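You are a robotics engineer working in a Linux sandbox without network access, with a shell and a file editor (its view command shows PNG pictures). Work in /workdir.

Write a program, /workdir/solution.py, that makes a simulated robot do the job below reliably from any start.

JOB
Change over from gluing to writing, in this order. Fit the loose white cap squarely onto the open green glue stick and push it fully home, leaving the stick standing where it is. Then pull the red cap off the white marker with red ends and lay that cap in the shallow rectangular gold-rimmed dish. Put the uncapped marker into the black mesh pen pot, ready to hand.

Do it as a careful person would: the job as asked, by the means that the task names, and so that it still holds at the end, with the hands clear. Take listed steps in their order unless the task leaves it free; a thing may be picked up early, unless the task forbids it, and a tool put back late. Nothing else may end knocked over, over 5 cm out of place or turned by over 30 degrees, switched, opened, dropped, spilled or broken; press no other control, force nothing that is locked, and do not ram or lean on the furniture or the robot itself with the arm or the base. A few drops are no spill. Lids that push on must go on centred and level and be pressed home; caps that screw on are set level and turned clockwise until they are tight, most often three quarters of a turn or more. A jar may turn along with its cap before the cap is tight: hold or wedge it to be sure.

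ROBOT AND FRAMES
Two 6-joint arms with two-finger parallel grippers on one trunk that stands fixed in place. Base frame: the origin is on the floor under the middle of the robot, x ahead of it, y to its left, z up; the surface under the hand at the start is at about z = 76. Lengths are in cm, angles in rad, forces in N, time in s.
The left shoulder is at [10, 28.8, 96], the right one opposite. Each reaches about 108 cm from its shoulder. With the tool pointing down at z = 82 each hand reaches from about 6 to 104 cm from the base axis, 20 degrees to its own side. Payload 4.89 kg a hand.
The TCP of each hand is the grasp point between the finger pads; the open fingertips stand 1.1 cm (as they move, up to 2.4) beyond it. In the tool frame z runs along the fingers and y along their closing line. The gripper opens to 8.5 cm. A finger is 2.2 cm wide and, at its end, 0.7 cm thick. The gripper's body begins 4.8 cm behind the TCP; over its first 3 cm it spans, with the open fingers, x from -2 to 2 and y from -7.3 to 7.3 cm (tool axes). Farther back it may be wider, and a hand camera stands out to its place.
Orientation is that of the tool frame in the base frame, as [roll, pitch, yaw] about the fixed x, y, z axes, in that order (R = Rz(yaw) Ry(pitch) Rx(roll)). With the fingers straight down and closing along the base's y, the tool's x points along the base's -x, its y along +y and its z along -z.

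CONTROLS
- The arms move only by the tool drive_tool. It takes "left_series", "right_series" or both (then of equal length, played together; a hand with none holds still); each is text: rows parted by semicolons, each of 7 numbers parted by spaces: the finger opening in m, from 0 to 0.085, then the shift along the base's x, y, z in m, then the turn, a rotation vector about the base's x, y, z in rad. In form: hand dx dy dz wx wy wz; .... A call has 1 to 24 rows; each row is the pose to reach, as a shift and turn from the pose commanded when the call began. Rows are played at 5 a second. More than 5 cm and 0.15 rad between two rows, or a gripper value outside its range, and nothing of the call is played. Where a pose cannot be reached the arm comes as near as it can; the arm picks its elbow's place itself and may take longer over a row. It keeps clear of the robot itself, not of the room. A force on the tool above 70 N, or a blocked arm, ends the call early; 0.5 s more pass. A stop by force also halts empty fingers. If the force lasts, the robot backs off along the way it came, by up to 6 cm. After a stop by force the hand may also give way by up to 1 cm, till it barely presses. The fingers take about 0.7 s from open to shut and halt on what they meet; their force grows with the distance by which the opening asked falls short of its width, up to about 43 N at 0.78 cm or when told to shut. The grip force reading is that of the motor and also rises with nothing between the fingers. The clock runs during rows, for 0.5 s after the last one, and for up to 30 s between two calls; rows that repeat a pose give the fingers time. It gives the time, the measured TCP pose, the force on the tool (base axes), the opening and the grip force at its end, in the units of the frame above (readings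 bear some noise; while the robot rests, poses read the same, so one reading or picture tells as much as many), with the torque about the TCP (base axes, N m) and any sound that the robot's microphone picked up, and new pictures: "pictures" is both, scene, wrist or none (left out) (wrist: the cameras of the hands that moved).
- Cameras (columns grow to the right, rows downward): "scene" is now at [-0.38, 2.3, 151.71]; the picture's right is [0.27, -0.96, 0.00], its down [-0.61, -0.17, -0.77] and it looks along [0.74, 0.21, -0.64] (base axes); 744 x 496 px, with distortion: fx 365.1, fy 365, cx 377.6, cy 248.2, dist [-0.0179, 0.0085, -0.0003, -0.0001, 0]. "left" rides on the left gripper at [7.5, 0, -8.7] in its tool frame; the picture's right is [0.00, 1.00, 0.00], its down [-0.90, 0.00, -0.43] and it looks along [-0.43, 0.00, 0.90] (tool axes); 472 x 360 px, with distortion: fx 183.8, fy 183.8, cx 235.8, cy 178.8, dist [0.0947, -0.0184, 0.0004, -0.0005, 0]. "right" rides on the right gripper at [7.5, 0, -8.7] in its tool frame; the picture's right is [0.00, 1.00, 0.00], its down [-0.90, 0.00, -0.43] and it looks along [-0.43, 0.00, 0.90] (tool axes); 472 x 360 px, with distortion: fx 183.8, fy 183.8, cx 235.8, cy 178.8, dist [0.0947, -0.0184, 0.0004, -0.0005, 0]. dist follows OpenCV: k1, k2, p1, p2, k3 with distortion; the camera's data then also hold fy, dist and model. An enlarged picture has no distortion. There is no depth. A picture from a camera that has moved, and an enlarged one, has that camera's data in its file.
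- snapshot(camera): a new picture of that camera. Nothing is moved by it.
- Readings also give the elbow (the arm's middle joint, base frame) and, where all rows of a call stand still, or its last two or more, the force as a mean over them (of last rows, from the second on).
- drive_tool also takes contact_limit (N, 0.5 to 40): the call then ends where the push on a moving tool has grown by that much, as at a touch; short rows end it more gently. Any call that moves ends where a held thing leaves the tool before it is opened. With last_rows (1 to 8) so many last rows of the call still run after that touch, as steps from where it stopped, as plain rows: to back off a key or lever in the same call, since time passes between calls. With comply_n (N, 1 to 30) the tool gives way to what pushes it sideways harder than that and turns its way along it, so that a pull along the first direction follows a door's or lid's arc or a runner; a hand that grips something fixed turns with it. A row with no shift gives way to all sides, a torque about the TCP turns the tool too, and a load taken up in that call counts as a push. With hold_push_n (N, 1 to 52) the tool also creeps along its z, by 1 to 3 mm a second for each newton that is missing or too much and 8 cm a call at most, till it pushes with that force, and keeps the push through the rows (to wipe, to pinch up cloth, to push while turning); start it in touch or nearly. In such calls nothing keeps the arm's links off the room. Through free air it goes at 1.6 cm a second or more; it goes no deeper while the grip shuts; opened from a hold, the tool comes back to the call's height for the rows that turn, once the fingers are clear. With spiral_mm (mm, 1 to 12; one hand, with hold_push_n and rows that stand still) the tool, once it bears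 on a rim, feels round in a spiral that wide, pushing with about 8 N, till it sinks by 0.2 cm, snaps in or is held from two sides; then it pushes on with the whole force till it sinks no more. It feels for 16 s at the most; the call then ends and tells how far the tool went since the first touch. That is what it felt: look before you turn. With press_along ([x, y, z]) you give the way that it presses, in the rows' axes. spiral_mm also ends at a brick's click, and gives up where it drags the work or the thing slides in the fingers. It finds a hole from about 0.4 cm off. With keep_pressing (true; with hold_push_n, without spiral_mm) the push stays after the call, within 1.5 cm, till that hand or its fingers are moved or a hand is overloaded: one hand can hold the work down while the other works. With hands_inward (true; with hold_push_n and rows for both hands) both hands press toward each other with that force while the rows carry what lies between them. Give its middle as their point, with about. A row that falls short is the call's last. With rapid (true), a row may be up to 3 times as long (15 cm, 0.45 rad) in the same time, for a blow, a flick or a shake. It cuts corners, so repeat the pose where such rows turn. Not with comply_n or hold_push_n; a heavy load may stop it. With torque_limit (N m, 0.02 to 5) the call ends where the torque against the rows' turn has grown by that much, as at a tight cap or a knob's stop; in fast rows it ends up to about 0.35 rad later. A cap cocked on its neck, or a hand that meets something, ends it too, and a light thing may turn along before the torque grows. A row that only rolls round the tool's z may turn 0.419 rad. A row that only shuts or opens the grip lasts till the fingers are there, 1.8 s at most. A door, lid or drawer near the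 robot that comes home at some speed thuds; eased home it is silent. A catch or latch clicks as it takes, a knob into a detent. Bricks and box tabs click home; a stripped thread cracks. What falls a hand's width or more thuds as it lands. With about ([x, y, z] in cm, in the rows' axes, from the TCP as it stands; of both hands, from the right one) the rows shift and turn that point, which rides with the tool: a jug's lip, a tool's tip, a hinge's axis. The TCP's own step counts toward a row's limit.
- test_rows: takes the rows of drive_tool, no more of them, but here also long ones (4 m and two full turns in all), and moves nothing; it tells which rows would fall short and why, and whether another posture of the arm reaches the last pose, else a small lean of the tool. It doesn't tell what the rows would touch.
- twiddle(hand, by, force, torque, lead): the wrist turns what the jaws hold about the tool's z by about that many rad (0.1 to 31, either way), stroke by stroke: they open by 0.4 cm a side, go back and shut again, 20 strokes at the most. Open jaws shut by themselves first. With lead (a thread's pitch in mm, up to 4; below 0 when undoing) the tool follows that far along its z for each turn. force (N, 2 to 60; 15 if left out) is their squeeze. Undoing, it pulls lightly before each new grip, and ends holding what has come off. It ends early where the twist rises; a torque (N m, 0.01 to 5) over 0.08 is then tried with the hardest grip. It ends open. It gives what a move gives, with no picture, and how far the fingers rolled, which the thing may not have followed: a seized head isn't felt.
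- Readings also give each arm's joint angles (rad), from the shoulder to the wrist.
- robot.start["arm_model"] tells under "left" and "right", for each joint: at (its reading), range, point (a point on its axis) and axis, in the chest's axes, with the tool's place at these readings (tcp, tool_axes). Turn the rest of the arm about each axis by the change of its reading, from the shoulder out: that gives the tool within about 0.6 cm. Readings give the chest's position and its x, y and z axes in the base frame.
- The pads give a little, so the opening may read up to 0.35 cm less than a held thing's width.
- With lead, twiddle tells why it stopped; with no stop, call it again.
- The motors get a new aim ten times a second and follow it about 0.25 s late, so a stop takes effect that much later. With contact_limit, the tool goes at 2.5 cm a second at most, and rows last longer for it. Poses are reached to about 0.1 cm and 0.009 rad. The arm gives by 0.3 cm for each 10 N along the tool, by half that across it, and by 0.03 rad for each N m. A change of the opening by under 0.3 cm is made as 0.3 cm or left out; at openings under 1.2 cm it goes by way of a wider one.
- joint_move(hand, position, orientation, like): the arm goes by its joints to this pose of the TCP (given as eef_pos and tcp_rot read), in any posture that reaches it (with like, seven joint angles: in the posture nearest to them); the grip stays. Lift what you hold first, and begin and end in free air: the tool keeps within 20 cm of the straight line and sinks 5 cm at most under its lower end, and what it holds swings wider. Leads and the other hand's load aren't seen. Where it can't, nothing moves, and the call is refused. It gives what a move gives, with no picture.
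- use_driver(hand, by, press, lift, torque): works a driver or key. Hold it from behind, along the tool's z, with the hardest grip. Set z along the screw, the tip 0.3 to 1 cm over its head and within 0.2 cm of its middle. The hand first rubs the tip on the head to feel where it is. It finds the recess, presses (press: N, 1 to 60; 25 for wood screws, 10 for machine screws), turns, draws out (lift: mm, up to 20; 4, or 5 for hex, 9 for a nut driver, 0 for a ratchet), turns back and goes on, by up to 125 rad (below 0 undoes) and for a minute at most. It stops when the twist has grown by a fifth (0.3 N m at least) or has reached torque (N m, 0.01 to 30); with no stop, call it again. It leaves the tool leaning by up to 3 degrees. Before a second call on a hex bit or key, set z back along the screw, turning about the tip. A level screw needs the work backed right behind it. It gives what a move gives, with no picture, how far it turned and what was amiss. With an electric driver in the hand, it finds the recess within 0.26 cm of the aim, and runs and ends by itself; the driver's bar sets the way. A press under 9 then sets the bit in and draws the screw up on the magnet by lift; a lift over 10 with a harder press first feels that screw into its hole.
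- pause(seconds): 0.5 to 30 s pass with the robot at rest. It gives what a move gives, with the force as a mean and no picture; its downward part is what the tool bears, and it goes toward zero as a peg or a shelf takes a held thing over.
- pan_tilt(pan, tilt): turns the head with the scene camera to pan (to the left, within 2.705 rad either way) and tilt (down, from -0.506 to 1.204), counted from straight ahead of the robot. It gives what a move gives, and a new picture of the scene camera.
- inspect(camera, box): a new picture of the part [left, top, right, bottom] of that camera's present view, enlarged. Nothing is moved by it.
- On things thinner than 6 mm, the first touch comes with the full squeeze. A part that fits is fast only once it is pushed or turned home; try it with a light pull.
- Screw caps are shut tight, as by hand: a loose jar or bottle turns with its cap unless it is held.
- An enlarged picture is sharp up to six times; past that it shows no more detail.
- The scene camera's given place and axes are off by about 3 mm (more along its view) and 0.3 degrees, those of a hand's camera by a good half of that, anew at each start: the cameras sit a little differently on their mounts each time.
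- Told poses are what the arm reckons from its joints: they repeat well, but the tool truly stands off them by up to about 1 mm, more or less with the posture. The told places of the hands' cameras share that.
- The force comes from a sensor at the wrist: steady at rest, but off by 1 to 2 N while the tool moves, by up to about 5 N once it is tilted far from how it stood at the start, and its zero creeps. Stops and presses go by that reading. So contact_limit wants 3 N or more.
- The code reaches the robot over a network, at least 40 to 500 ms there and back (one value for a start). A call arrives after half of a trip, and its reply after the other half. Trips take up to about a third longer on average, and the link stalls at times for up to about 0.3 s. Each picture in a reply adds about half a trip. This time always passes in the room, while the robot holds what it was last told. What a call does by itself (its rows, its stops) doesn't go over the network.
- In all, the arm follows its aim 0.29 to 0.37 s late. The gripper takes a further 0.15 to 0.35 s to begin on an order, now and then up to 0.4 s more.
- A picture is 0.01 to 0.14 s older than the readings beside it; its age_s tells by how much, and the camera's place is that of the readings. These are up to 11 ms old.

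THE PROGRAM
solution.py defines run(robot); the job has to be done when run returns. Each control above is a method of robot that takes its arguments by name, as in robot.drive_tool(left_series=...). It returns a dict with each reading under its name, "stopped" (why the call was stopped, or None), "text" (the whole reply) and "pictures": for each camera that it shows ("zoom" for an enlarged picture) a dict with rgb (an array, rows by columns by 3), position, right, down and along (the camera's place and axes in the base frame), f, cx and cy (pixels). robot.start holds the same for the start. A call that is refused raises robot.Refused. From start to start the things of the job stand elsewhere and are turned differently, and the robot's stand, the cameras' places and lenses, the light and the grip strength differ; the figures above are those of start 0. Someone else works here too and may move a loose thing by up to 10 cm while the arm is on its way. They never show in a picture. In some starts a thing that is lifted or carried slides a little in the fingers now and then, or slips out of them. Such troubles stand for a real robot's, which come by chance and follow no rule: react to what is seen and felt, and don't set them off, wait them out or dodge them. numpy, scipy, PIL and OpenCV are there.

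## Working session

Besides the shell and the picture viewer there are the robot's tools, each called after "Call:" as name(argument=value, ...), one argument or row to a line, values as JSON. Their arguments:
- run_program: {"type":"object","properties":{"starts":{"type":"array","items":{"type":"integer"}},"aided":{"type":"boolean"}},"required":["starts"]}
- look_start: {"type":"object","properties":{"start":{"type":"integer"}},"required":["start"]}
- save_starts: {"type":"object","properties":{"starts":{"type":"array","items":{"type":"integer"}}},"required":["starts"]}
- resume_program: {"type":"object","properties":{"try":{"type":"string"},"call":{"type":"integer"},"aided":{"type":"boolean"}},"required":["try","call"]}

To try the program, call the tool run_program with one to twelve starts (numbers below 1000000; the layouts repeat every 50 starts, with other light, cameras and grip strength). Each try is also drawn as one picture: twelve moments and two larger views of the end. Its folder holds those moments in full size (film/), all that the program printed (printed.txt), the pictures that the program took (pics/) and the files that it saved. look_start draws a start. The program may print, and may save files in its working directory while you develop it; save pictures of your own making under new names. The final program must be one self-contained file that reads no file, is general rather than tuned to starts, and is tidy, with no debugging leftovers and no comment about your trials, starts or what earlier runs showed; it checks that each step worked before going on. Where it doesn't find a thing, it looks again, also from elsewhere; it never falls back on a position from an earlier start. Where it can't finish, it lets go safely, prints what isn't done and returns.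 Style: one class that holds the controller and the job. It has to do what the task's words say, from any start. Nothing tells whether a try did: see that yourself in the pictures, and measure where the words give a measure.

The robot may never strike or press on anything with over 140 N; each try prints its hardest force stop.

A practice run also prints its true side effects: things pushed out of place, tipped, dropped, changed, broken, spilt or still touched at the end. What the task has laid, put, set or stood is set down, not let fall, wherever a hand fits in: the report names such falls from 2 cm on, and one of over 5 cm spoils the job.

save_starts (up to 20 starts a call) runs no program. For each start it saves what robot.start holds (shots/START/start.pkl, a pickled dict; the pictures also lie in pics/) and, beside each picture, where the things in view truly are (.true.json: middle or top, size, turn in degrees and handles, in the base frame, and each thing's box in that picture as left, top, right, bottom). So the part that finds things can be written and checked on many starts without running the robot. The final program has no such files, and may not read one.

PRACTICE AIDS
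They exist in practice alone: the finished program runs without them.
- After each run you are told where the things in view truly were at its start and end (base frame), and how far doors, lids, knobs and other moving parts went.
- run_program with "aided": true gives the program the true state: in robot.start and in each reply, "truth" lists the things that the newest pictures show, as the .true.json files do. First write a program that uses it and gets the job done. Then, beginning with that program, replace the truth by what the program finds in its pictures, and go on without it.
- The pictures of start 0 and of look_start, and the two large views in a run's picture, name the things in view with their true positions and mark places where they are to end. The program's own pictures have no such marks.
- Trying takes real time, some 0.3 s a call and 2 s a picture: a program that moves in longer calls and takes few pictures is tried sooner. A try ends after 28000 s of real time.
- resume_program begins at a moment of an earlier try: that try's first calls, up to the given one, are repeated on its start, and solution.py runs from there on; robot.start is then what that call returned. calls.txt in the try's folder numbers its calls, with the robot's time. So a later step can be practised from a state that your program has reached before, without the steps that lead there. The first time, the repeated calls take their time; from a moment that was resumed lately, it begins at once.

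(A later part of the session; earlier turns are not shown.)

```bash
cd /workdir && ls && wc -l src/*.py && cat mk.sh rs.sh lg.sh && cat src/a_head.py src/b_motion.py
```

```text
__pycache__
e1.py
e2.py
e3.py
e4.py
e5.py
lg.sh
lib0.py
mk.sh
mont.py
off.py
old
ov.py
pics
rs.sh
runs
shots
show.sh
solution.py
src
start0
t1.py
t10.py
t11.py
t12.py
t13.py
t14.py
t15.py
t16.py
t17.py
t18.py
t19.py
t2.py
t20.py
t21.py
t22.py
t23.py
t24.py
t3.py
t4.py
t5.py
t6.py
t7.py
t8.py
t9.py
tab.py
tru.py
v
  164 src/a_head.py
  240 src/b_motion.py
  316 src/c_vision.py
  110 src/d_grip.py
   67 src/d_rod.py
   69 src/e6.py
   34 src/e7.py
   78 src/e8.py
   10 src/e8b.py
   12 src/e9.py
   96 src/e_glue.py
  285 src/f_marker.py
    2 src/t_ex.py
    3 src/t_mk.py
    2 src/t_run.py
   18 src/t_tip.py
   84 src/x_dev.py
    6 src/z_resume.py
 1596 total
#!/bin/bash
cd /workdir/src; cat a_head.py b_motion.py c_vision.py d_grip.py e_glue.py f_marker.py "$@" x_dev.py > ../solution.py; python3 -m py_compile ../solution.py
#!/bin/bash
# rs.sh SRCFILE RUN CALL : build solution.py that resumes with the job's state of that moment
cd /workdir; ./mk.sh $1; python3 - "$2" "$3" <<'P'
import sys,pickle,base64
st=pickle.load(open('runs/%s/states.pkl'%sys.argv[1],'rb'))[int(sys.argv[2])]
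s=open('solution.py').read().replace('STATE = None','STATE = %r'%base64.b64encode(st).decode()); open('solution.py','w').write(s)
P
#!/bin/bash
# lg.sh pattern run...
p=$1; shift; for d in "$@"; do for r in runs/${d}*; do echo "== $r"; grep -E "$p" $r/log.txt | cut -c1-200; done; done
import itertools
from collections import namedtuple

import cv2
import numpy as np
from scipy.spatial.transform import Rotation

X, Y, Z = np.eye(3)
ORIGIN = np.zeros(3), np.eye(3)
HANDS = ("left", "right")
OTHER = {"left": "right", "right": "left"}
INWARD = {"left": -1.0, "right": 1.0}
JOINTS = [0, 1, 3, 4, 5, 6]
CAMERA_AXES = ("right", "down", "along")

# Sizes in cm.
TABLE = 76.0
FINGERTIP = 2.35
FOREARM_R, WRIST_R = 6.0, 5.0
STICK_R, STICK_H, SEAT, CAPPED_H = 1.25, 8.3, 6.62, 9.35
LID_R, LID_H, LID_DOME = 1.3, 2.7, 0.22
MARKER_R, MARKER_L, BARREL_END = 0.7, 12.2, 9.55
CAP_R, CAP_BORE, CAP_L = 0.8, 0.6, 3.65
POT_R, POT_H, POT_FLOOR = 4.0, 9.8, 0.7
DISH_HALF, DISH_CORNER, DISH_RIM, DISH_FLOOR = np.array([5.6, 7.9]), 1.5, 78.0, 76.6
CLUTTER = 78.6  # the flat things on the craft mat are no higher than this
HOVER = 12.0

# The dish lies beyond the fingers' reach, so the marker, held by its tail, carries its loose cap there.
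GAP = 1.25  # drawn out this far, the cap is off its seat and only hangs on the nose
DEEP = 3.5  # how far past the dish's rim the nib goes where the arm allows
VIEWS = (-4.5, 5.5)  # the camera looks into the dish from this far to either side of that way

WOOD = np.array([0.15, -0.245])  # the table's red and blue over green, as logarithms


def unit(v):
    v = np.asarray(v, float)
    return v / np.linalg.norm(v)


def heading(angle, slope=0.0):
    """Unit vector at this azimuth that points down by slope."""
    return np.array([np.cos(angle) * np.cos(slope), np.sin(angle) * np.cos(slope), -np.sin(slope)])


def azimuth(v):
    return np.arctan2(v[1], v[0])


def turn(vector):
    return cv2.Rodrigues(np.asarray(vector, float))[0]


def turn_between(start, end):
    return Rotation.from_matrix(end @ start.T).as_rotvec()


def frame(z, x):
    """Axes with this z and with x as near as may be to the given one."""
    z = unit(z)
    x = unit(x - z * np.dot(x, z))
    return np.column_stack([x, np.cross(z, x), z])


def compose(outer, inner):
    """A pose (place, axes) given within another, in the frame of that other."""
    return outer[0] + outer[1] @ inner[0], outer[1] @ inner[1]


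def inverse(pose):
    return -pose[0] @ pose[1], pose[1].T


def at_height(xy, z):
    return np.array([xy[0], xy[1], z], float)


def beads(start, end, radius, count):
    """Spheres (x, y, z, r) in a row."""
    return np.column_stack([np.linspace(start, end, count), np.full(count, radius)])


def project(picture, points):
    """Pixels of points in a camera's picture."""
    rays = np.atleast_2d(points) - picture["position"]
    flat = np.column_stack([rays @ picture["right"], rays @ picture["down"]])
    flat /= np.maximum(rays @ picture["along"], 1.0)[:, None]
    if picture.get("dist") is not None:
        square = np.minimum((flat ** 2).sum(axis=1, keepdims=True), 3.0)
        flat *= 1 + picture["dist"][0] * square + picture["dist"][1] * square ** 2
    return flat * picture["f"] + [picture["cx"], picture["cy"]]


def circle(count):
    return np.array([heading(angle) for angle in np.linspace(0.01, 2 * np.pi + 0.01, count, endpoint=False)])


RING = circle(24)
Part = namedtuple("Part", "colour outline margin heights radii")
Kind = namedtuple("Kind", "parts radius length postures least_match")
Lane = namedtuple("Lane", "hand nib entry way axes slope")


def drum(colour, start, end, radius, end_radius=None, margin=0.4):
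    """A round part along a thing's z, with points on its outline and on a margin around it."""
    end_radius = end_radius or radius
    outline, wider = (np.vstack([(radius + m) * RING + (start - m) * Z, (end_radius + m) * RING + (end + m) * Z])
                      for m in (0, margin))
    return Part(colour, outline, wider, (start, end), (radius, end_radius))


def tray(colour):
    """The dish's opening as such a part."""
    corners = np.sign(RING) * [*(DISH_HALF - DISH_CORNER), 0]
    return Part(colour, corners + (DISH_CORNER - 0.2) * RING, corners + (DISH_CORNER + 1.0) * RING, (), ())


def strokes(segments):
    """Points about 0.25 cm apart on straight edges, and the edges' directions there."""
    rows = [[*point, *unit(end - start)] for start, end in np.array(segments)
            for point in np.linspace(start, end, 4 + int(np.linalg.norm(end - start) / 0.25))[1:-1]]
    return np.hsplit(np.array(rows), 2)


def pad_edges():
    """The edges of the open fingers' pads that a hand's camera sees, in the tool's frame."""
    tip, base, near, far, face, inner, outer = 0.91, -2.55, 1.01, -0.93, 4.24, 4.47, 5.03
    side = [(near, inner, tip), (near, outer, tip), (near, outer, base), (near, inner, base), (near, inner, tip)]
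    rim = [(near, face, tip), (far, face, tip), (far, face, base)]
    one = np.array([*zip(side, side[1:]), *zip(rim, rim[1:])])
    return strokes([*one, *one * [1, -1, 1]])


def lying(radius, span, floor=TABLE):
    """Postures (height, axes) of a round thing on its side."""
    return [(floor + radius, frame(heading(angle), Z)) for angle in np.arange(0, span - 0.1, np.pi / 12)]


UPRIGHT = [(TABLE, np.eye(3))]
LID_POSTURES = UPRIGHT + [(TABLE + LID_H, frame(-Z, X))] + lying(LID_R, 2 * np.pi)[::2]
BODY = [drum("teal", 1.25, SEAT, STICK_R), drum("pale", 0, 1.25, STICK_R)]
TOP = [drum("pale", SEAT, 7.6, 1.0), drum("pale", 7.6, STICK_H - 0.1, 0.86)]
BARREL = [drum("pale", 1.15, BARREL_END, 0.68), drum("red", 0, 1.15, 0.6, 0.68)]
NOSE = [drum("red", BARREL_END, 10.7, 0.53, margin=0), drum("red", 10.7, MARKER_L, 0.5, 0.08, margin=0)]
KINDS = {
    "stick": Kind(BODY + TOP, STICK_R, STICK_H, UPRIGHT, 0.3),
    "capped stick": Kind(BODY + [drum("pale", SEAT, CAPPED_H - LID_DOME, LID_R)], LID_R, CAPPED_H, UPRIGHT, 0.3),
    "lid": Kind([drum("pale", 0, LID_H - LID_DOME, LID_R, margin=0.7), drum("grey", -0.01, 0, 1.0, margin=0)],
                LID_R, LID_H, UPRIGHT, 0.5),
    "marker": Kind([drum("red", BARREL_END, BARREL_END + CAP_L, 0.78)] + BARREL, CAP_R, BARREL_END + CAP_L,
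                   lying(0.75, 2 * np.pi), 0.4),
    "bare marker": Kind(BARREL + NOSE, MARKER_R, MARKER_L, lying(MARKER_R, 2 * np.pi), 0.4),
    "cap": Kind([drum("red", 0, CAP_L, CAP_R), drum("red", -0.01, 0, CAP_BORE, margin=0)],
                CAP_R, CAP_L, lying(CAP_R, 2 * np.pi), 0.5),
    "pot": Kind([drum("dark", 0, POT_H, POT_R, margin=2.5)], POT_R, POT_H, UPRIGHT, 0.2),
    "dish": Kind([tray("grey")], 0.0, 0.0, [(DISH_RIM, np.eye(3))], 0.4),
}


class Trouble(Exception):
    """A step did not work."""


class Job:
    def __init__(self, robot):
        self.robot = robot
        self.last = robot.start
        self.opening = {hand: 8.5 for hand in HANDS}
        self.things = {}  # poses of the things that stand or lie free, by name
        self.held = {}  # for a hand: the name of what it holds and its pose in the tool's frame
        self.heard = ""
        pictures = robot.start["pictures"]
        self.grey = {camera: self.balance(picture) for camera, picture in pictures.items()}
        self.mounts = {hand: self.carried(pictures[hand], inverse(self.pose(hand))) for hand in HANDS}
        self.mount_error = {hand: self.calibrate(hand, pictures[hand]) for hand in HANDS}
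        self.head = pictures["scene"]
        model = robot.start["arm_model"]["right"]
        points = np.array(model["point"])[JOINTS]
        across = unit(model["axis"][1])
        self.limits = np.array(model["range"])[JOINTS]
        self.root = points[0] + np.round(robot.start["chest position"])
        self.upper = np.linalg.norm(np.cross(points[2] - points[1], across))
        self.fore = np.linalg.norm(np.cross(points[3] - points[2], across))
        self.fore_offset = (points[3] - points[0]) @ across
        self.offset = (points[4] - points[0]) @ across
        self.knuckle = abs((points[5] - points[4]) @ unit(model["axis"][5]))
        self.tool = (model["tcp"] - points[4]) @ unit(model["tool_axes"][2])

    # ---- kinematics: the left arm is the mirror image of the right one ----

    def chain(self, hand, q):
        """Tool pose and the points shoulder, elbow, wrist 1, 2 and 3 at joint angles q."""
        ahead, side = heading(q[0]), heading(q[0] + np.pi / 2)
        shoulder = self.root + self.fore_offset * side
        elbow = shoulder + self.upper * (np.sin(q[1]) * ahead + np.cos(q[1]) * Z)
        wrist1 = elbow + self.fore * (np.sin(q[1] + q[2]) * ahead + np.cos(q[1] + q[2]) * Z)
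        wrist2 = wrist1 + (self.offset - self.fore_offset) * side
        pitch = q[3] - q[1] - q[2]
        knuckle = np.cos(pitch) * ahead + np.sin(pitch) * Z
        z = np.sin(q[4]) * (np.sin(pitch) * ahead - np.cos(pitch) * Z) + np.cos(q[4]) * side
        x = -np.cos(q[5]) * knuckle - np.sin(q[5]) * np.cross(z, knuckle)
        wrist3 = wrist2 + self.knuckle * knuckle
        mirror = np.array([1.0, INWARD[hand], 1.0])
        points = np.array([shoulder, elbow, wrist1, wrist2, wrist3]) * mirror
        return (wrist3 + self.tool * z) * mirror, frame(z * mirror, x * mirror), points

    def solve(self, hand, p, R, bend=0.09):
        """Joint angles for a tool pose, with the elbow up and bent by at least bend; else None."""
        mirror = np.array([1.0, INWARD[hand], 1.0])
        z, x = R[:, 2] * mirror, R[:, 0] * mirror
        wrist3 = p * mirror - self.tool * z - self.root
        swing = azimuth(wrist3) - np.arcsin(min(1.0, self.offset / np.hypot(*wrist3[:2])))
        ahead, side = heading(swing), heading(swing + np.pi / 2)
        yaw = np.arccos(np.clip(z @ side, -1, 1))
        pitch = np.arctan2(z @ ahead, -z[2])
        knuckle = np.cos(pitch) * ahead + np.sin(pitch) * Z
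        wrist1 = wrist3 - self.knuckle * knuckle
        out, up = wrist1 @ ahead, wrist1[2]
        cosine = (out ** 2 + up ** 2 - self.upper ** 2 - self.fore ** 2) / (2 * self.upper * self.fore)
        if not -1 < cosine <= np.cos(bend) or np.sin(yaw) < 0.3:
            return None
        elbow = np.arccos(cosine)
        lift = np.arctan2(out, up) - np.arctan2(self.fore * np.sin(elbow), self.upper + self.fore * cosine)
        roll = np.arctan2(-x @ np.cross(z, knuckle), -x @ knuckle)
        q = np.array([swing, lift, elbow, pitch + lift + elbow, yaw, roll])
        return q if np.all((q > self.limits[:, 0] + 0.02) & (q < self.limits[:, 1] - 0.02)) else None

    def pose(self, hand):
        angles = self.last[hand + "_tcp_rot"]
        return np.array(self.last[hand + "_eef_pos"]), Rotation.from_euler("xyz", angles).as_matrix()

    def joints(self, hand):
        return np.array(self.last[hand + "_joint angles"])[JOINTS]

    def shoulder(self, hand):
        return self.root * [1.0, INWARD[hand], 1.0]

    def outward(self, hand, point):
        """Azimuth from this arm's shoulder to a point."""
        return azimuth(point - self.shoulder(hand))

    # ---- clearance ----

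    def hand_spheres(self, hand, p, R, opening=None):
        half = (self.opening[hand] if opening is None else opening) / 2
        rows = [beads([0, 0, -11.5], [0, 0, -self.tool], 4.2, 6),
                beads([4.0, 0, -9.7], [8.0, 0, -9.7], 2.6, 3)]
        for s in (-1, 1):
            rows += [beads([x, s * (half + 0.45), 1.85], [x, s * (half + 0.7), -1.5], 0.55, 4) for x in (-0.6, 0.6)]
            rows += [beads([0, s * (half + 1.0), -3.0], [0, s * (4.7 + 0.22 * half), -6.6], 1.6, 4),
                     beads([0, 0, -6.8], [0, s * (4.4 + 0.22 * half), -7.5], 2.0, 4)]
        if hand in self.held:
            name, (foot, axes) = self.held[hand]
            rows.append(beads(foot + 0.5 * axes[:, 2], foot + KINDS[name].length * axes[:, 2],
                              KINDS[name].radius, 10))
        spheres = np.vstack(rows)
        return np.column_stack([spheres[:, :3] @ R.T + p, spheres[:, 3]])

    def arm_spheres(self, hand, q, opening=None):
        p, R, (shoulder, elbow, wrist1, wrist2, wrist3) = self.chain(hand, q)
        side = unit(wrist2 - wrist1)
        return np.vstack([beads(shoulder + 13 * side, elbow + 13 * side, 7.0, 9),
                          beads(elbow, wrist1, FOREARM_R, 21),
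                          beads(wrist1, wrist2, WRIST_R, 6),
                          beads(wrist2, wrist3, WRIST_R, 5),
                          self.hand_spheres(hand, p, R, opening)])

    def posts(self, skip):
        """The things on the table as upright cylinders (x, y, radius, top)."""
        rows = [[0, 0, 0, 0]]
        for name, (p, R) in self.things.items():
            if name not in skip:
                radius, length, lean = KINDS[name].radius, KINDS[name].length, np.hypot(*R[:2, 2])
                for x, y, z in np.linspace(p, p + length * R[:, 2], 2 + int(length * lean)):
                    rows.append([x, y, radius, z + radius * lean])
        return np.array(rows)

    def clearance(self, spheres, skip=(), floor=-100.0):
        """Least gap between spheres and the things on the table, and a floor at this height."""
        posts = self.posts(skip)
        aside = np.linalg.norm(spheres[:, None, :2] - posts[:, :2], axis=2) - posts[:, 2]
        above = spheres[:, None, 2] - posts[:, 3]
        gaps = np.hypot(np.maximum(aside, 0), np.maximum(above, 0)) + np.minimum(np.maximum(aside, above), 0)
        return np.min(np.minimum(gaps.min(axis=1), spheres[:, 2] - floor) - spheres[:, 3])

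    @staticmethod
    def apart(one, two):
        distance = np.linalg.norm(one[:, None, :3] - two[None, :, :3], axis=2)
        return np.min(distance - one[:, None, 3] - two[None, :, 3])

    # ---- motion ----

    def call(self, name, **arguments):
        reply = getattr(self.robot, name)(**arguments)
        if "left_eef_pos" in reply:
            self.last = reply
        self.heard += "".join(line for line in reply["text"].splitlines() if "heard" in line)
        return reply

    def play(self, paths, may_stop=False, **options):
        """Drive the hands through lists of poses, one pose a row."""
        total, done = max(len(path) for path in paths.values()), 0
        while done < total:
            base = {hand: self.pose(hand) for hand in paths}
            rows = []
            while len(rows) < 24 and done < total:
                row = {}
                for hand, path in paths.items():
                    p, R = path[min(done, len(path) - 1)]
                    row[hand] = [self.opening[hand] / 100, *(p - base[hand][0]) / 100, *turn_between(base[hand][1], R)]
                if max(np.linalg.norm(values[4:]) for values in row.values()) > 2.0:
                    break
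                rows.append(row)
                done += 1
            series = {hand + "_series": ";".join(" ".join("%.5f" % v for v in row[hand]) for row in rows)
                      for hand in paths}
            reply = self.call("drive_tool", pictures="none", **series, **options)
            for hand, (name, _) in list(self.held.items()):
                if reply[hand + "_width"] < 0.6 or "(%s hand): the held thing left" % hand in (reply["stopped"] or ""):
                    del self.held[hand]
                    raise Trouble("the %s slipped out of the fingers" % name)
            if reply["stopped"]:
                if may_stop:
                    break
                raise Trouble(reply["stopped"])
        return reply

    @staticmethod
    def sample(curve, step=4.0, swivel=0.125):
        """Poses along curve(0..1), easing in and out, no farther apart than step and swivel."""
        marks = np.linspace(0, 1, 41)
        poses = [curve(u) for u in marks]
        cost = np.cumsum([0] + [max(np.linalg.norm(a[0] - b[0]) / step,
                                    np.linalg.norm(turn_between(a[1], b[1])) / swivel, 1e-6)
                                for a, b in zip(poses, poses[1:])])
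        count = int(np.ceil(cost[-1])) + 2
        pace = np.minimum(1, np.minimum(np.arange(1, count + 1), np.arange(count, 0, -1)) / 2.5)
        return [curve(u) for u in np.interp(np.cumsum(pace) / pace.sum() * cost[-1], cost, marks)]

    def line(self, start, end, step=4.0, swivel=0.125):
        spin = turn_between(start[1], end[1])
        return self.sample(lambda u: (start[0] + u * (end[0] - start[0]), turn(u * spin) @ start[1]), step, swivel)

    def arc(self, hand, start, end, step=4.0, swivel=0.125):
        return self.sample(lambda u: self.chain(hand, start + u * (end - start))[:2], step, swivel)

    def move(self, hand, p, R=None, step=3.0, swivel=0.125, **options):
        now = self.pose(hand)
        return self.play({hand: self.line(now, (p, now[1] if R is None else R), step, swivel)}, **options)

    def shift(self, hand, by, step=3.0, **options):
        return self.move(hand, self.pose(hand)[0] + by, step=step, **options)

    def fingers(self, hand, opening):
        self.opening[hand] = opening
        self.play({hand: [self.pose(hand)]}, may_stop=True)
        return self.last[hand + "_width"]

    def raised(self, hand, q, rise):
        """Joint angles with the tool higher by rise, drawn toward the shoulder as far as that takes."""
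        p, R, _ = self.chain(hand, q)
        back = -heading(self.outward(hand, p))
        found = (self.solve(hand, p + rise * Z + draw * back, R, 0.3) for draw in range(0, 40, 3))
        return next((angles for angles in found if angles is not None), q)

    def travel(self, hand, p, R, step=4.0, swivel=0.125):
        """Go to a pose in free air by the joints, on a way that clears the things and the other arm."""
        start, goal = self.joints(hand), self.solve(hand, p, R)
        if goal is None:
            raise Trouble("a pose is out of the %s arm's reach" % hand)
        other = self.arm_spheres(OTHER[hand], self.joints(OTHER[hand]))

        def room(q):
            spheres = self.arm_spheres(hand, q)
            return min(self.clearance(spheres, floor=TABLE + 3), self.apart(spheres, other))

        def least_room(way):
            return min(room(q) for a, b in zip(way, way[1:])
                       for q in np.linspace(a, b, 3 + int(np.abs(b - a).max() / 0.08)))

        if room(goal) < 0:
            raise Trouble("something is in the %s arm's way" % hand)
        ways = [[start, goal]]
        for rise in (6, 14, 24):
            first, second = self.raised(hand, start, rise), self.raised(hand, goal, rise)
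            ways += [[start, first, goal], [start, second, goal], [start, first, second, goal]]
        for inward in (0.2, 0.45):
            aside = np.array([inward, 0, 0, 0, 0, 0])
            ways.append([start, self.raised(hand, start, 10) - aside, self.raised(hand, goal, 10) - aside, goal])
        needed = min(2.5, room(start) - 0.2, room(goal) - 0.2)
        way = next((way for way in ways if least_room(way) >= needed), None)
        if way is None:
            way = max(ways, key=least_room)
            if least_room(way) < min(needed, 0.5):
                raise Trouble("there is no clear way for the %s arm" % hand)
        path = [pose for a, b in zip(way, way[1:]) for pose in self.arc(hand, a, b, step, swivel)]
        self.play({hand: path[:-1] + [(p, R)]})

    def park(self, hand):
        spot = np.array([36.0, -66.0 * INWARD[hand], 112.0])
        if np.linalg.norm(self.pose(hand)[0] - spot) > 2:
            self.travel(hand, spot, frame(-Z, -X))
```

```bash
cd /workdir && cat src/c_vision.py
```

```text
    # ---- seeing ----

    @staticmethod
    def tones(picture):
        """Red over green, blue over green and brightness of each pixel, as logarithms."""
        logs = np.log(cv2.GaussianBlur(picture["rgb"].astype(np.float32), (0, 0), 0.7) + 4)
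        return np.dstack([logs[..., 0] - logs[..., 1], logs[..., 2] - logs[..., 1], logs.mean(axis=2)])

    @staticmethod
    def pixels(image, places):
        """An image's values at these places; zero outside of it."""
        return cv2.remap(image, np.float32(places)[:, None], None, cv2.INTER_LINEAR)[:, 0]

    def balance(self, picture):
        """The tones that grey has in this camera, at the brightness of the wooden table."""
        spots = np.array([[x, y, TABLE] for x in range(46, 110, 2) for y in range(-60, 70, 2)])
        samples = self.pixels(self.tones(picture), project(picture, spots))
        wood = np.array([0.18, -0.28, 0.0])
        for spread in (0.15, 0.08, 0.05):
            wood = np.median(samples[np.hypot(*(samples[:, :2] - wood[:2]).T) < spread], axis=0)
        return wood - [*WOOD, 0]

    def classify(self, camera, picture):
        """Add to a picture its tones and how well each pixel matches each colour, from -1 to 1."""
        tones = self.tones(picture) - self.grey[camera].astype(np.float32)
        red, blue, light = np.moveaxis(tones, 2, 0)
        wood = np.hypot(red - WOOD[0], blue - WOOD[1]) < 0.07
        if wood.mean() > 0.15:
            light = light - np.percentile(light[wood], 60)
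        tint = np.hypot(red, blue)
        scores = {"red": (red - 1.5 * np.abs(blue) - 0.3) / 0.15,
                  "teal": np.minimum(-red - 0.03 - np.maximum(blue + 0.12, 0) * 0.7, 0.12 - blue) / 0.08,
                  "pale": np.minimum((0.165 - np.hypot(red - 0.015, blue + 0.025)) / 0.04, (light + 1.1) / 0.15),
                  "grey": np.minimum((0.22 - tint) / 0.08, (light + 1.3) / 0.2),
                  "dark": np.minimum((-0.2 - light) / 0.12, (0.4 - tint) / 0.08)}
        return dict(picture, tones=tones, colours={name: np.clip(score, -1, 1) for name, score in scores.items()})

    @staticmethod
    def carried(picture, pose):
        """A camera's data, with its place and axes carried along by a pose."""
        axes = {axis: pose[1] @ picture[axis] for axis in CAMERA_AXES}
        return dict(picture, position=pose[0] + pose[1] @ picture["position"], **axes)

    def look(self, camera, points=None):
        """A classified picture of all that a camera sees, or an enlarged one of these points."""
        if points is None:
            picture = self.call("snapshot", camera=camera)["pictures"][camera]
        else:
            view = self.head if camera == "scene" else self.carried(self.mounts[camera], self.pose(camera))
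            size = np.array(view["rgb"].shape[1::-1])
            pixels = project(view, points)
            half = size / 2 * np.clip(np.max((np.ptp(pixels, axis=0) + 24) / size), 1 / 6, 0.8)
            middle = np.clip((pixels.min(axis=0) + pixels.max(axis=0)) / 2, half, size - half)
            box = [int(edge) for edge in (*(middle - half), *(middle + half))]
            picture = self.call("inspect", camera=camera, box=box)["pictures"]["zoom"]
        if camera in HANDS:
            picture = dict(picture, position=picture["position"] + self.pose(camera)[1] @ self.mount_error[camera])
        return self.classify(camera, picture)

    def calibrate(self, hand, picture):
        """How far a hand's camera sits off its told place, in the tool's frame, judged by the open fingers."""
        picture, pose = self.classify(hand, picture), self.pose(hand)
        for blur in (0.14, 0.05):
            score = self.edge_scorer(pad_edges(), pose, picture, blur)
            pose = self.climb(score, pose, (X, Y, Z), (), 0.0, blur, 0.004)
        return (self.pose(hand)[0] - pose[0]) @ pose[1]

    @staticmethod
    def outline(name, pose):
        return np.vstack([part.outline for part in KINDS[name].parts]) @ pose[1].T + pose[0]

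    @staticmethod
    def paint(image, pixels, value):
        cv2.fillConvexPoly(image, cv2.convexHull(np.round(16 * pixels).astype(np.int32)), value, cv2.LINE_8, 4)

    def match(self, name, pose, picture, hidden=()):
        """How well a thing's colours at a pose explain a picture: the score and the most that it could be."""
        p, R = pose
        eye = (picture["position"] - p) @ R
        parts = sorted(KINDS[name].parts, key=lambda part: -np.linalg.norm(part.outline.mean(axis=0) - eye))
        margins = [project(picture, part.margin @ R.T + p) for part in parts]
        outlines = [project(picture, part.outline @ R.T + p) for part in parts]
        low = np.maximum(np.vstack(margins).min(axis=0).astype(int), 0)
        high = np.minimum(np.vstack(margins).max(axis=0).astype(int) + 2, picture["rgb"].shape[1::-1])
        if np.any(high <= low):
            return 0.0, 1.0
        labels = np.zeros((high - low)[::-1], np.uint8)
        for label, pixels in enumerate(margins + outlines + [project(picture, points) for points in hidden], 1):
            self.paint(labels, pixels - low, label)
        score, most = 0.0, 1 + 0.15 * cv2.contourArea(cv2.convexHull(np.float32(np.vstack(outlines))))
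        for label, part in enumerate(parts, 1):
            colour = picture["colours"][part.colour][low[1]:high[1], low[0]:high[0]]
            inside = colour[labels == label + len(parts)]
            score += inside.sum() - 1.5 * np.maximum(colour[labels == label], 0).sum()
            most += np.abs(inside).sum()
        return 1.15 * score, most

    def edges(self, name, pose, picture, hidden):
        """Points on those edges of a round thing that show, and the edges' directions, in its own frame."""
        p, R = pose
        eye, parts, ring = (picture["position"] - p) @ R, KINDS[name].parts, circle(48)
        points, tangents = strokes([
            np.outer(part.radii, heading(azimuth(eye) + side)) + np.outer(part.heights, Z) for part in parts
            for side in np.array([1, -1]) * np.arccos(min(1.0, part.radii[0] / np.hypot(*eye[:2])))])
        rims = [radius * ring + height * Z for part in parts for height, radius in zip(part.heights, part.radii)]
        points, tangents = np.vstack([points] + rims), np.vstack([tangents] + [np.cross(Z, ring)] * len(rims))
        rays = (eye - points) / np.linalg.norm(eye - points, axis=1, keepdims=True)
        x, y, z = np.moveaxis(points[:, None] + np.geomspace(0.05, 14, 40)[:, None] * rays[:, None], 2, 0)
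        covered = sum(np.hypot(x, y) < np.interp(z, part.heights, part.radii, 0, 0) - 0.01 for part in parts)
        free = np.ones(picture["rgb"].shape[:2], np.float32)
        for other in hidden:
            self.paint(free, project(picture, other), 0)
        free = self.pixels(cv2.erode(free, np.ones((7, 7))), project(picture, points @ R.T + p))
        shown = ~covered.any(axis=1) & (free > 0.5)
        return points[shown], tangents[shown]

    def edge_scorer(self, edges, pose, picture, blur):
        """A function that tells how much evidence a picture gives for these edges at a pose near this one."""
        points, tangents = edges
        if len(points) < 10:
            return lambda _: 0.0
        before, after = (project(picture, (points + reach * tangents) @ pose[1].T + pose[0]) for reach in (0, 0.05))
        normals = (after - before)[:, ::-1] * [1, -1] / (np.linalg.norm(after - before, axis=1, keepdims=True) + 1e-9)
        sigma = max(0.7, blur * picture["f"] / np.linalg.norm(pose[0] - picture["position"]))
        smooth = cv2.GaussianBlur(picture["tones"] * np.float32([1, 1, 0.3]), (0, 0), sigma)
        slopes = [2.5 * sigma * slope for slope in np.gradient(smooth, axis=(1, 0))]

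        def score(trial):
            pixels = project(picture, points @ trial[1].T + trial[0])
            rightward, downward = (self.pixels(slope, pixels) for slope in slopes)
            across = np.linalg.norm(rightward * normals[:, :1] + downward * normals[:, 1:], axis=1)
            along = np.linalg.norm(rightward * normals[:, 1:] - downward * normals[:, :1], axis=1)
            step = np.maximum(across - along, 0)
            return np.sum(step / (step + 0.07) - 0.2)
        return score

    @staticmethod
    def climb(score, pose, shifts, turns, half, step, finest):
        """Shift a thing along the given axes, and turn it about the point half along its z, to its best score."""
        moves = np.array([[*v, 0, 0, 0] for v in shifts] + [[0, 0, 0, *v / (half or 6.0)] for v in turns])

        def moved(amounts):
            move = amounts @ moves
            R = turn(move[3:]) @ pose[1]
            return pose[0] + move[:3] + half * (pose[1] - R)[:, 2], R

        axes = np.eye(len(moves))
        single = [sign * axis for axis in axes for sign in (1, -1)]
        double = [a * s + b * t for a, b in itertools.combinations(axes, 2) for s in (0.7, -0.7) for t in (0.7, -0.7)]
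        best, value = np.zeros(len(moves)), score(pose)
        for _ in range(120):
            for ways in (single, double):
                trials = [(score(moved(best + step * way)), best + step * way) for way in ways]
                result, amounts = max(trials, key=lambda trial: trial[0], default=(value, best))
                if result > value:
                    best, value = amounts, result
                    break
            else:
                step /= 2
                if step < finest:
                    break
        return moved(best)

    def fit(self, name, pose, pictures, shifts=(X, Y), turns=(), hidden=(), guesses=(), weight=0.0):
        """Fit a thing to pictures by its colours and its edges; gives its pose and the two scores."""
        def colours(trial):
            return np.sum([self.match(name, trial, picture, hidden) for picture in pictures], axis=0)

        def climb(score, start, step, finest):
            return self.climb(score, start, shifts, turns, KINDS[name].length / 2, step, finest)

        def evidence(near, blur):
            scorers = [self.edge_scorer(self.edges(name, near, picture, hidden), near, picture, blur)
                       for picture in pictures]
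            return lambda trial: sum(scorer(trial) for scorer in scorers) + (weight and weight * colours(trial)[0])

        if guesses:
            pose = max(guesses, key=evidence(pose, 0.05))
        else:
            pose = climb(lambda trial: colours(trial)[0], pose, 0.5, 0.03)
        if name == "dish":
            return pose, np.divide(*colours(pose)), np.inf
        for blur in (0.4, 0.2) if name == "pot" else (0.05 if guesses else 0.1, 0.035):
            score = evidence(pose, blur)
            pose = climb(score, pose, blur, blur / 10)
        return pose, np.divide(*colours(pose)), score(pose)

    def finger_outlines(self, hand):
        """Corners of the finger pads, with the rim of shade that they throw on what they hold, and of their links."""
        p, R = self.pose(hand)
        half = self.last[hand + "_width"] / 2
        pad = list(itertools.product((-1.1, 1.1), (0.85 * half, half + 0.8), (-4.0, FINGERTIP)))
        link = [(x, y, z) for x in (-1.5, 1.5) for y, z in ((half + 0.3, -1), (half + 2.6, -1.5), (7, -7), (0.6, -6))]
        return [(np.array(corners) * [1, side, 1]) @ R.T + p for corners in (pad, link) for side in (1, -1)]

    def note_hold(self, hand, name, pose):
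        """Note how a thing at this pose lies between the fingers, which centre it."""
        foot, axes = compose(inverse(self.pose(hand)), pose)
        self.held[hand] = name, (foot * [1, 0, 1], frame(axes[:, 2] * [1, 0, 1], axes[:, 0]))

    def check_hold(self, hand, picture=None, hidden=()):
        """Measure how a thing lies between the fingers; gives how far it is from where it was taken to be."""
        name, before = self.held[hand][0], self.in_hand(hand)
        (p, R), foot, way = self.pose(hand), before[0], before[1][:, 2]
        x, y, z = R.T
        picture = picture or self.look(hand, self.outline(name, before))
        hidden = [*hidden, *self.finger_outlines(hand)]
        if "marker" in name:
            # Only the red ends count as colour, for the white barrel is often seen against something pale.
            red, pivot = picture["colours"]["red"], foot + (p + 1.8 * z - foot) @ way * way
            picture = dict(picture, colours={"red": red, "pale": 5 * np.minimum(-red, 0)})
            guesses = [compose((pivot, turn(angle * y)), (foot + slide * way - pivot, before[1]))
                       for angle in np.arange(-0.4, 0.41, 0.02) for slide in np.arange(-1.2, 1.21, 0.2)]
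            pose = self.fit(name, before, [picture], (x, y, z), (y, np.cross(y, way)), hidden, guesses, 0.02)[0]
        else:
            guesses = [(foot + a * x + b * z, before[1])
                       for a in np.arange(-0.7, 0.71, 0.05) for b in np.arange(-1.2, 1.21, 0.1)]
            pose = self.fit(name, before, [picture], (x, z), (), hidden, guesses)[0]
        moved = np.linalg.norm((self.outline(name, pose) - self.outline(name, before)) @ R[:, ::2], axis=1).max()
        if "marker" in name and moved < 0.36:
            return 0.0
        self.note_hold(hand, name, pose)
        return moved

    def candidates(self, name, picture, zone, hidden, count=4):
        """A thing's likeliest poses in a zone (x from, x to, y from, y to)."""
        part = KINDS[name].parts[0]
        key, pitch = part.outline.mean(axis=0), max(0.8, np.ptp(part.outline[:, 0]) / 6)
        grid = np.array(list(itertools.product(np.arange(*zone[:2], pitch), np.arange(*zone[2:], pitch), [0])))
        found = []
        for height, R in KINDS[name].postures:
            spots = grid + (height + (R @ key)[2]) * Z
            for spot in spots[self.pixels(picture["colours"][part.colour], project(picture, spots)) > 0]:
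                found.append((np.divide(*self.match(name, (spot - R @ key, R), picture, hidden)), len(found), spot, R))
        kept = []
        for _, _, spot, R in sorted(found, reverse=True):
            if len(kept) < count and all(np.linalg.norm(spot - other) > 4 * pitch for other, _ in kept):
                kept.append((spot, R))
        return [(spot - R @ key, R) for spot, R in kept]

    def others(self, name, camera):
        """Outlines of the other solid things in a camera's view, whose pixels say nothing about this one."""
        known = {**self.things, **{self.held[hand][0]: self.in_hand(hand) for hand in self.held}}
        solid = [self.outline(other, pose) for other, pose in known.items() if other not in (name, "pot", "dish")]
        return solid + (self.finger_outlines(camera) if camera in HANDS else [])

    def measure(self, name, camera, pose):
        """Fit a resting thing near this pose to an enlarged picture, and note it if it matches."""
        picture, starts = self.look(camera, self.outline(name, pose)), [pose]
        if name == "lid":
            starts = [(at_height(pose[0] + LID_H / 2 * (pose[1] - R)[:, 2], height), R) for height, R in LID_POSTURES]
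        fits = [self.fit(name, (p, R), [picture], (X, Y), [Z] if name == "dish" or abs(R[2, 2]) < 0.5 else [],
                         self.others(name, camera)) for p, R in starts]
        # A lid counts as showing its mouth only where the bore's edge is plain to see.
        shows_foot = [(picture["position"] - p) @ R[:, 2] < 0 for (p, R), _, _ in fits]
        pose, quality, evidence = fits[np.argmax([fit[2] - 22 * foot for fit, foot in zip(fits, shows_foot)])]
        self.fitted = pose, quality, evidence
        if quality < KINDS[name].least_match or evidence < (40 if name == "pot" else 10):
            return False
        self.things[name] = pose
        return True

    def find(self, name, camera, zone):
        poses = self.candidates(name, self.look(camera), zone, self.others(name, camera))
        return any(self.measure(name, camera, pose) for pose in poses)

    def look_from_above(self, hand, point):
        """Bring an empty hand's camera over a point, or as near to it as the arm reaches."""
        self.park(OTHER[hand])
        bearing = self.outward(hand, point)
        for pitch in np.radians([90, 75, 60, 45]):
            R = frame(heading(bearing, pitch), -heading(bearing) if pitch > 1.4 else Z)
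            p = at_height(point, 96) - 38 * np.cos(pitch) * heading(bearing)
            if self.solve(hand, p, R, 0.25) is not None:
                self.opening[hand] = 8.5
                return self.travel(hand, p, R)
        raise Trouble("the %s hand cannot look at that place" % hand)

    def locate(self, name):
        """Search for a thing with the head's camera, then with those of the empty hands."""
        zone = (100, 142, -25, 25) if name == "dish" else (34, 108, -66, 66)
        self.things.pop(name, None)
        if self.find(name, "scene", zone):
            return
        for x, y in [(112, 0)] if name == "dish" else [(58, 28), (84, 20), (84, -20), (58, -28), (56, 0)]:
            hand = "left" if y > 0 else "right"
            if not self.held:
                self.look_from_above(hand, np.array([x, y, TABLE]))
                if self.find(name, hand, zone):
                    return self.park(hand)
        raise Trouble("the %s is not to be seen" % name)

    def survey(self, *names):
        for hand in HANDS:
            self.park(hand)
        self.head = self.call("pan_tilt", pan=0.0, tilt=0.75)["pictures"]["scene"]
        self.things.clear()
        for name in names:
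            self.locate(name)

    def spot(self, name, hand):
        """Measure a thing anew with a hand's camera, where it was or near there; tells whether it was seen."""
        zone = np.add.outer(self.things[name][0][:2], np.array([-1, 1]) * (14 + KINDS[name].length)).ravel()
        return self.measure(name, hand, self.things[name]) or self.find(name, hand, zone)

    def confirm(self, name, hand):
        """Make sure of a thing's place; gives how far it is from where it was taken to be."""
        before = self.outline(name, self.things[name])
        if not self.spot(name, hand):
            raise Trouble("the %s is no longer where it was" % name)
        return np.linalg.norm(self.outline(name, self.things[name]) - before, axis=1).max()

    def look_closely(self, name):
        hand = "left" if self.things[name][0][1] > -8 else "right"
        self.look_from_above(hand, self.things[name][0])
        self.confirm(name, hand)
```

```bash
cd /workdir && cat src/d_grip.py src/e_glue.py
```

```text
    # ---- picking up and setting down ----

    def room_for(self, hand, pose, opening, skip=()):
        """The arm's clearance on the way down to a pose; None where it does not reach."""
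        angles = [self.solve(hand, pose[0] + rise * Z, pose[1], 0.25) for rise in (0, 4, HOVER)]
        if any(q is None for q in angles):
            return None
        spheres = np.vstack([self.arm_spheres(hand, q, opening) for q in angles])
        return min(self.clearance(spheres, skip), self.clearance(spheres[spheres[:, 3] > 1.5], skip, TABLE + 0.7))

    def best_pose(self, offers, opening, skip=()):
        """Of (hand, pose, cost) offers, the hand and the pose with room enough and the least cost."""
        best = None
        for hand, pose, cost in sorted(offers, key=lambda offer: offer[2]):
            if best is not None and 2.0 - cost <= best[0]:
                break
            room = self.room_for(hand, pose, opening, skip)
            if room is not None and room > 0.1:
                merit = min(room, 2.0) - cost - 0.1 * abs(self.solve(hand, *pose)[5] - self.joints(hand)[5])
                if best is None or merit > best[0]:
                    best = merit, hand, pose
        if best is None:
            raise Trouble("there is no room for a hand")
        return best[1:]

    @staticmethod
    def rod_grip(rod, spot, lean, side, tip_below):
        """Grip from above on a level rod, spot cm from its tail, the fingers leaning along it."""
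        up, _, way = rod[1].T
        z = np.sin(lean) * way - np.cos(lean) * up
        past = (tip_below - 1.1 * abs(np.sin(lean))) / np.cos(lean)
        return rod[0] + spot * way + (past - FINGERTIP) * z, frame(z, side * way)

    def take(self, hand, name, pose):
        """Shut the fingers on a thing at this pose and note how it then lies between them."""
        if not -0.7 < self.fingers(hand, 0) - 2 * KINDS[name].radius < 0.45:
            raise Trouble("the fingers did not get the %s" % name)
        self.things.pop(name, None)
        self.note_hold(hand, name, pose)

    def release(self, hand, opening):
        self.held.pop(hand, None)
        self.fingers(hand, opening)

    def in_hand(self, hand):
        """Pose of what a hand holds."""
        return compose(self.pose(hand), self.held[hand][1])

    def tool_for(self, hand, pose):
        """Tool pose that brings what a hand holds to this pose."""
        return compose(pose, inverse(self.held[hand][1]))

    def pick(self, name, offers, opening):
        """Pick a thing up by the best of the grips that offers() gives for where it lies; gives the hand."""
        hand, (p, R) = self.best_pose(offers(), opening, [name])
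        for _ in range(4):
            self.park(OTHER[hand])
            self.opening[hand] = opening
            self.travel(hand, p + HOVER * Z, R)
            for other in list(self.things):
                if other != name and self.clearance(beads(p, p, 8, 1), set(self.things) - {other}) < 0:
                    self.spot(other, hand)
            moved, looked = self.confirm(name, hand), hand
            hand, (p, R) = self.best_pose(offers(), opening, [name])
            if moved < 2.5 and hand == looked:
                break
        else:
            raise Trouble("the %s does not stay in one place" % name)
        self.travel(hand, p + HOVER * Z, R)
        if self.move(hand, p, R, step=1.0, contact_limit=6, may_stop=True)["stopped"]:
            if self.pose(hand)[0][2] > p[2] + 0.9:
                raise Trouble("the fingers met something on the way to the %s" % name)
            self.shift(hand, 0.35 * Z)
        self.take(hand, name, self.things[name])
        self.shift(hand, HOVER * Z, step=2.0)
        return hand

    def feel_down(self, hand, p, R, above, below):
        """Go straight down toward a pose, slowly near it, until something is felt; gives how far above it."""
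        reply = self.move(hand, p + above * Z, R, step=1.0, contact_limit=5, may_stop=True)
        if not reply["stopped"]:
            reply = self.move(hand, p - below * Z, R, step=0.2, contact_limit=4, may_stop=True)
        return self.pose(hand)[0][2] - p[2] if reply["stopped"] else -np.inf

    def bare_spots(self):
        """Places that both arms reach where the head's camera saw nothing but the table's wood."""
        tones = self.classify("scene", self.head)["tones"]
        for x, y in itertools.product(range(50, 70, 4), range(-24, 40, 8)):
            around = self.pixels(tones, project(self.head, [x, y, TABLE] + np.vstack([3 * RING, 6 * RING])))
            if np.mean((np.hypot(*(around[:, :2] - WOOD).T) < 0.12) & (np.abs(around[:, 2]) < 0.35)) > 0.9:
                yield np.array([x, y, TABLE])

    def set_down(self, hand, axes):
        """Put what a hand holds on a free spot of the table, with these axes but for a turn about the vertical."""
        name, here = self.held[hand][0], self.in_hand(hand)[0]
        kind, offers = KINDS[name], []
        middle = kind.length / 2 if abs(axes[2, 2]) > 0.5 else kind.radius
        for spot, way in itertools.product(self.bare_spots(), RING[::2]):
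            R = turn(azimuth(way) * Z) @ axes
            crowding = max(0, 6 + kind.length / 2 - self.clearance(beads(spot, spot, 0, 1)))
            offers.append((hand, self.tool_for(hand, (spot + middle * Z - kind.length / 2 * R[:, 2], R)),
                           0.2 * crowding + 0.02 * np.linalg.norm(spot - here) + 0.02 * abs(spot[1])))
        opening = 2 * kind.radius + 1.6
        _, (p, R) = self.best_pose(offers, opening)
        self.travel(hand, p + 7 * Z, R)
        self.feel_down(hand, p, R, 1.2, 0.8)
        self.things[name] = compose((p, R), self.held[hand][1])
        self.release(hand, opening)
        self.shift(hand, HOVER * Z, step=2.0)

    # ---- the glue stick ----

    def lid_grips(self):
        """Grips from above on a lid with its mouth down; else leaning ones, to give it a quarter turn."""
        foot, axes = self.things["lid"]
        for hand in HANDS:
            cost = 0.01 * np.linalg.norm(foot - self.shoulder(hand))
            if axes[2, 2] > 0.5:
                over_stick = self.solve(hand, self.things["stick"][0] + 18 * Z, frame(-Z, -X), 0.25)
                for way in RING:
                    yield hand, (foot + (LID_H + 0.2) * Z, frame(-Z, way)), cost + 5 * (over_stick is None)
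                continue
            for back in RING if axes[2, 2] < -0.5 else [axes[:, 2]]:
                for lean, side, extra in ((0.93, Z, 0.0), (0.64, -Z, 0.8)):
                    z = -np.sin(lean) * back - np.cos(lean) * Z
                    yield hand, (foot + LID_H / 2 * axes[:, 2] + (0.5 - FINGERTIP) * z, frame(z, side)), cost + extra

    def pick_lid(self):
        """Pick the lid up with its mouth down, righting it first if need be; gives the hand."""
        for _ in range(6):
            hand = self.pick("lid", self.lid_grips, 5.0)
            axes, z = self.in_hand(hand)[1], self.pose(hand)[1][:, 2]
            if axes[2, 2] < 0.5:
                self.set_down(hand, turn(np.pi / 2 * unit(np.cross(Z, z))) @ axes)
            elif self.solve(hand, self.things["stick"][0] + 18 * Z, frame(-Z, -X), 0.25) is None:
                self.set_down(hand, axes)
            else:
                return hand
        raise Trouble("the lid cannot be stood on its mouth")

    def aim_lid(self, hand):
        """Hold the lid over the glue, in line with the stick; gives the tool's pose with the lid on its seat."""
        for _ in range(6):
            seat = self.things["stick"][0] + SEAT * Z
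            p, R = self.tool_for(hand, (seat, self.in_hand(hand)[1]))
            if np.linalg.norm(p + 6 * Z - self.pose(hand)[0]) > 3:
                offers = [(hand, self.tool_for(hand, (seat, frame(Z, way))), 0.0) for way in RING]
                _, (p, R) = self.best_pose(offers, 4.0, ["stick"])
                self.travel(hand, p + 6 * Z, R)
            else:
                self.move(hand, p + 6 * Z, R, step=1.0)
            lid, stick = self.outline("lid", self.in_hand(hand)), self.things["stick"]
            picture = self.look(hand, np.vstack([lid, self.outline("stick", stick)]))
            stick, quality, _ = self.fit("stick", stick, [picture], hidden=[lid])
            if quality < KINDS["stick"].least_match:
                self.confirm("stick", hand)
                continue
            self.things["stick"] = stick
            self.check_hold(hand, picture, [self.outline("stick", stick)])
            self.dev_aim(hand, self.in_hand(hand), stick, quality, 0)
            if np.hypot(*(stick[0] - self.in_hand(hand)[0])[:2]) < 0.2:
                return self.tool_for(hand, (stick[0] + SEAT * Z, self.in_hand(hand)[1]))
        raise Trouble("the lid does not come in line with the stick")

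    def press(self, hand, force):
        self.play({hand: [self.pose(hand)] * 8}, hold_push_n=force, may_stop=True)

    def seat_lid(self, hand):
        for attempt in range(3):
            p, R = self.aim_lid(hand)
            height = self.feel_down(hand, p + self.dev_offset(attempt), R, 2.2, 0.6)
            self.log('touch %.2f' % height, self.last[hand + '_wrist_force'])
            if -0.6 < height < 0.6:
                break
            self.shift(hand, 4 * Z, step=1.0)
        else:
            raise Trouble("the lid does not go onto the stick")
        self.heard = ""
        self.press(hand, 24)
        self.log('pushed %.2f' % (self.pose(hand)[0][2] - p[2]), self.last[hand + '_wrist_force'], self.T.get('glue stick cap', {}).get('centre'), self.T.get('glue stick', {}).get('centre'))
        self.release(hand, 4.0)
        self.shift(hand, 6 * Z, step=1.5)
        self.things["capped stick"] = self.things.pop("stick")
        self.confirm("capped stick", hand)
        return "snap" in self.heard

    def press_lid(self, hand):
        """Push the lid home from above with shut fingers, and check that its top is as low as it should be."""
        top = self.things["capped stick"][0] + (CAPPED_H + FINGERTIP) * Z
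        _, (p, R) = self.best_pose([(hand, (top, frame(-Z, way)), 0.0) for way in RING], 0.0, ["capped stick"])
        self.opening[hand] = 0.0
        self.travel(hand, p + 3 * Z, R)
        if abs(self.feel_down(hand, p, R, 1.2, 0.5)) < 1.0:
            self.press(hand, 28)
        height = self.pose(hand)[0][2] - p[2]
        self.log('top %.2f' % height)
        self.shift(hand, 5 * Z, step=1.5)
        if abs(height) > 0.25:
            raise Trouble("the lid is not home")

    def cap_glue(self):
        self.survey("stick", "marker", "pot", "lid")
        hand = self.pick_lid()
        if not self.seat_lid(hand):
            self.press_lid(hand)
```

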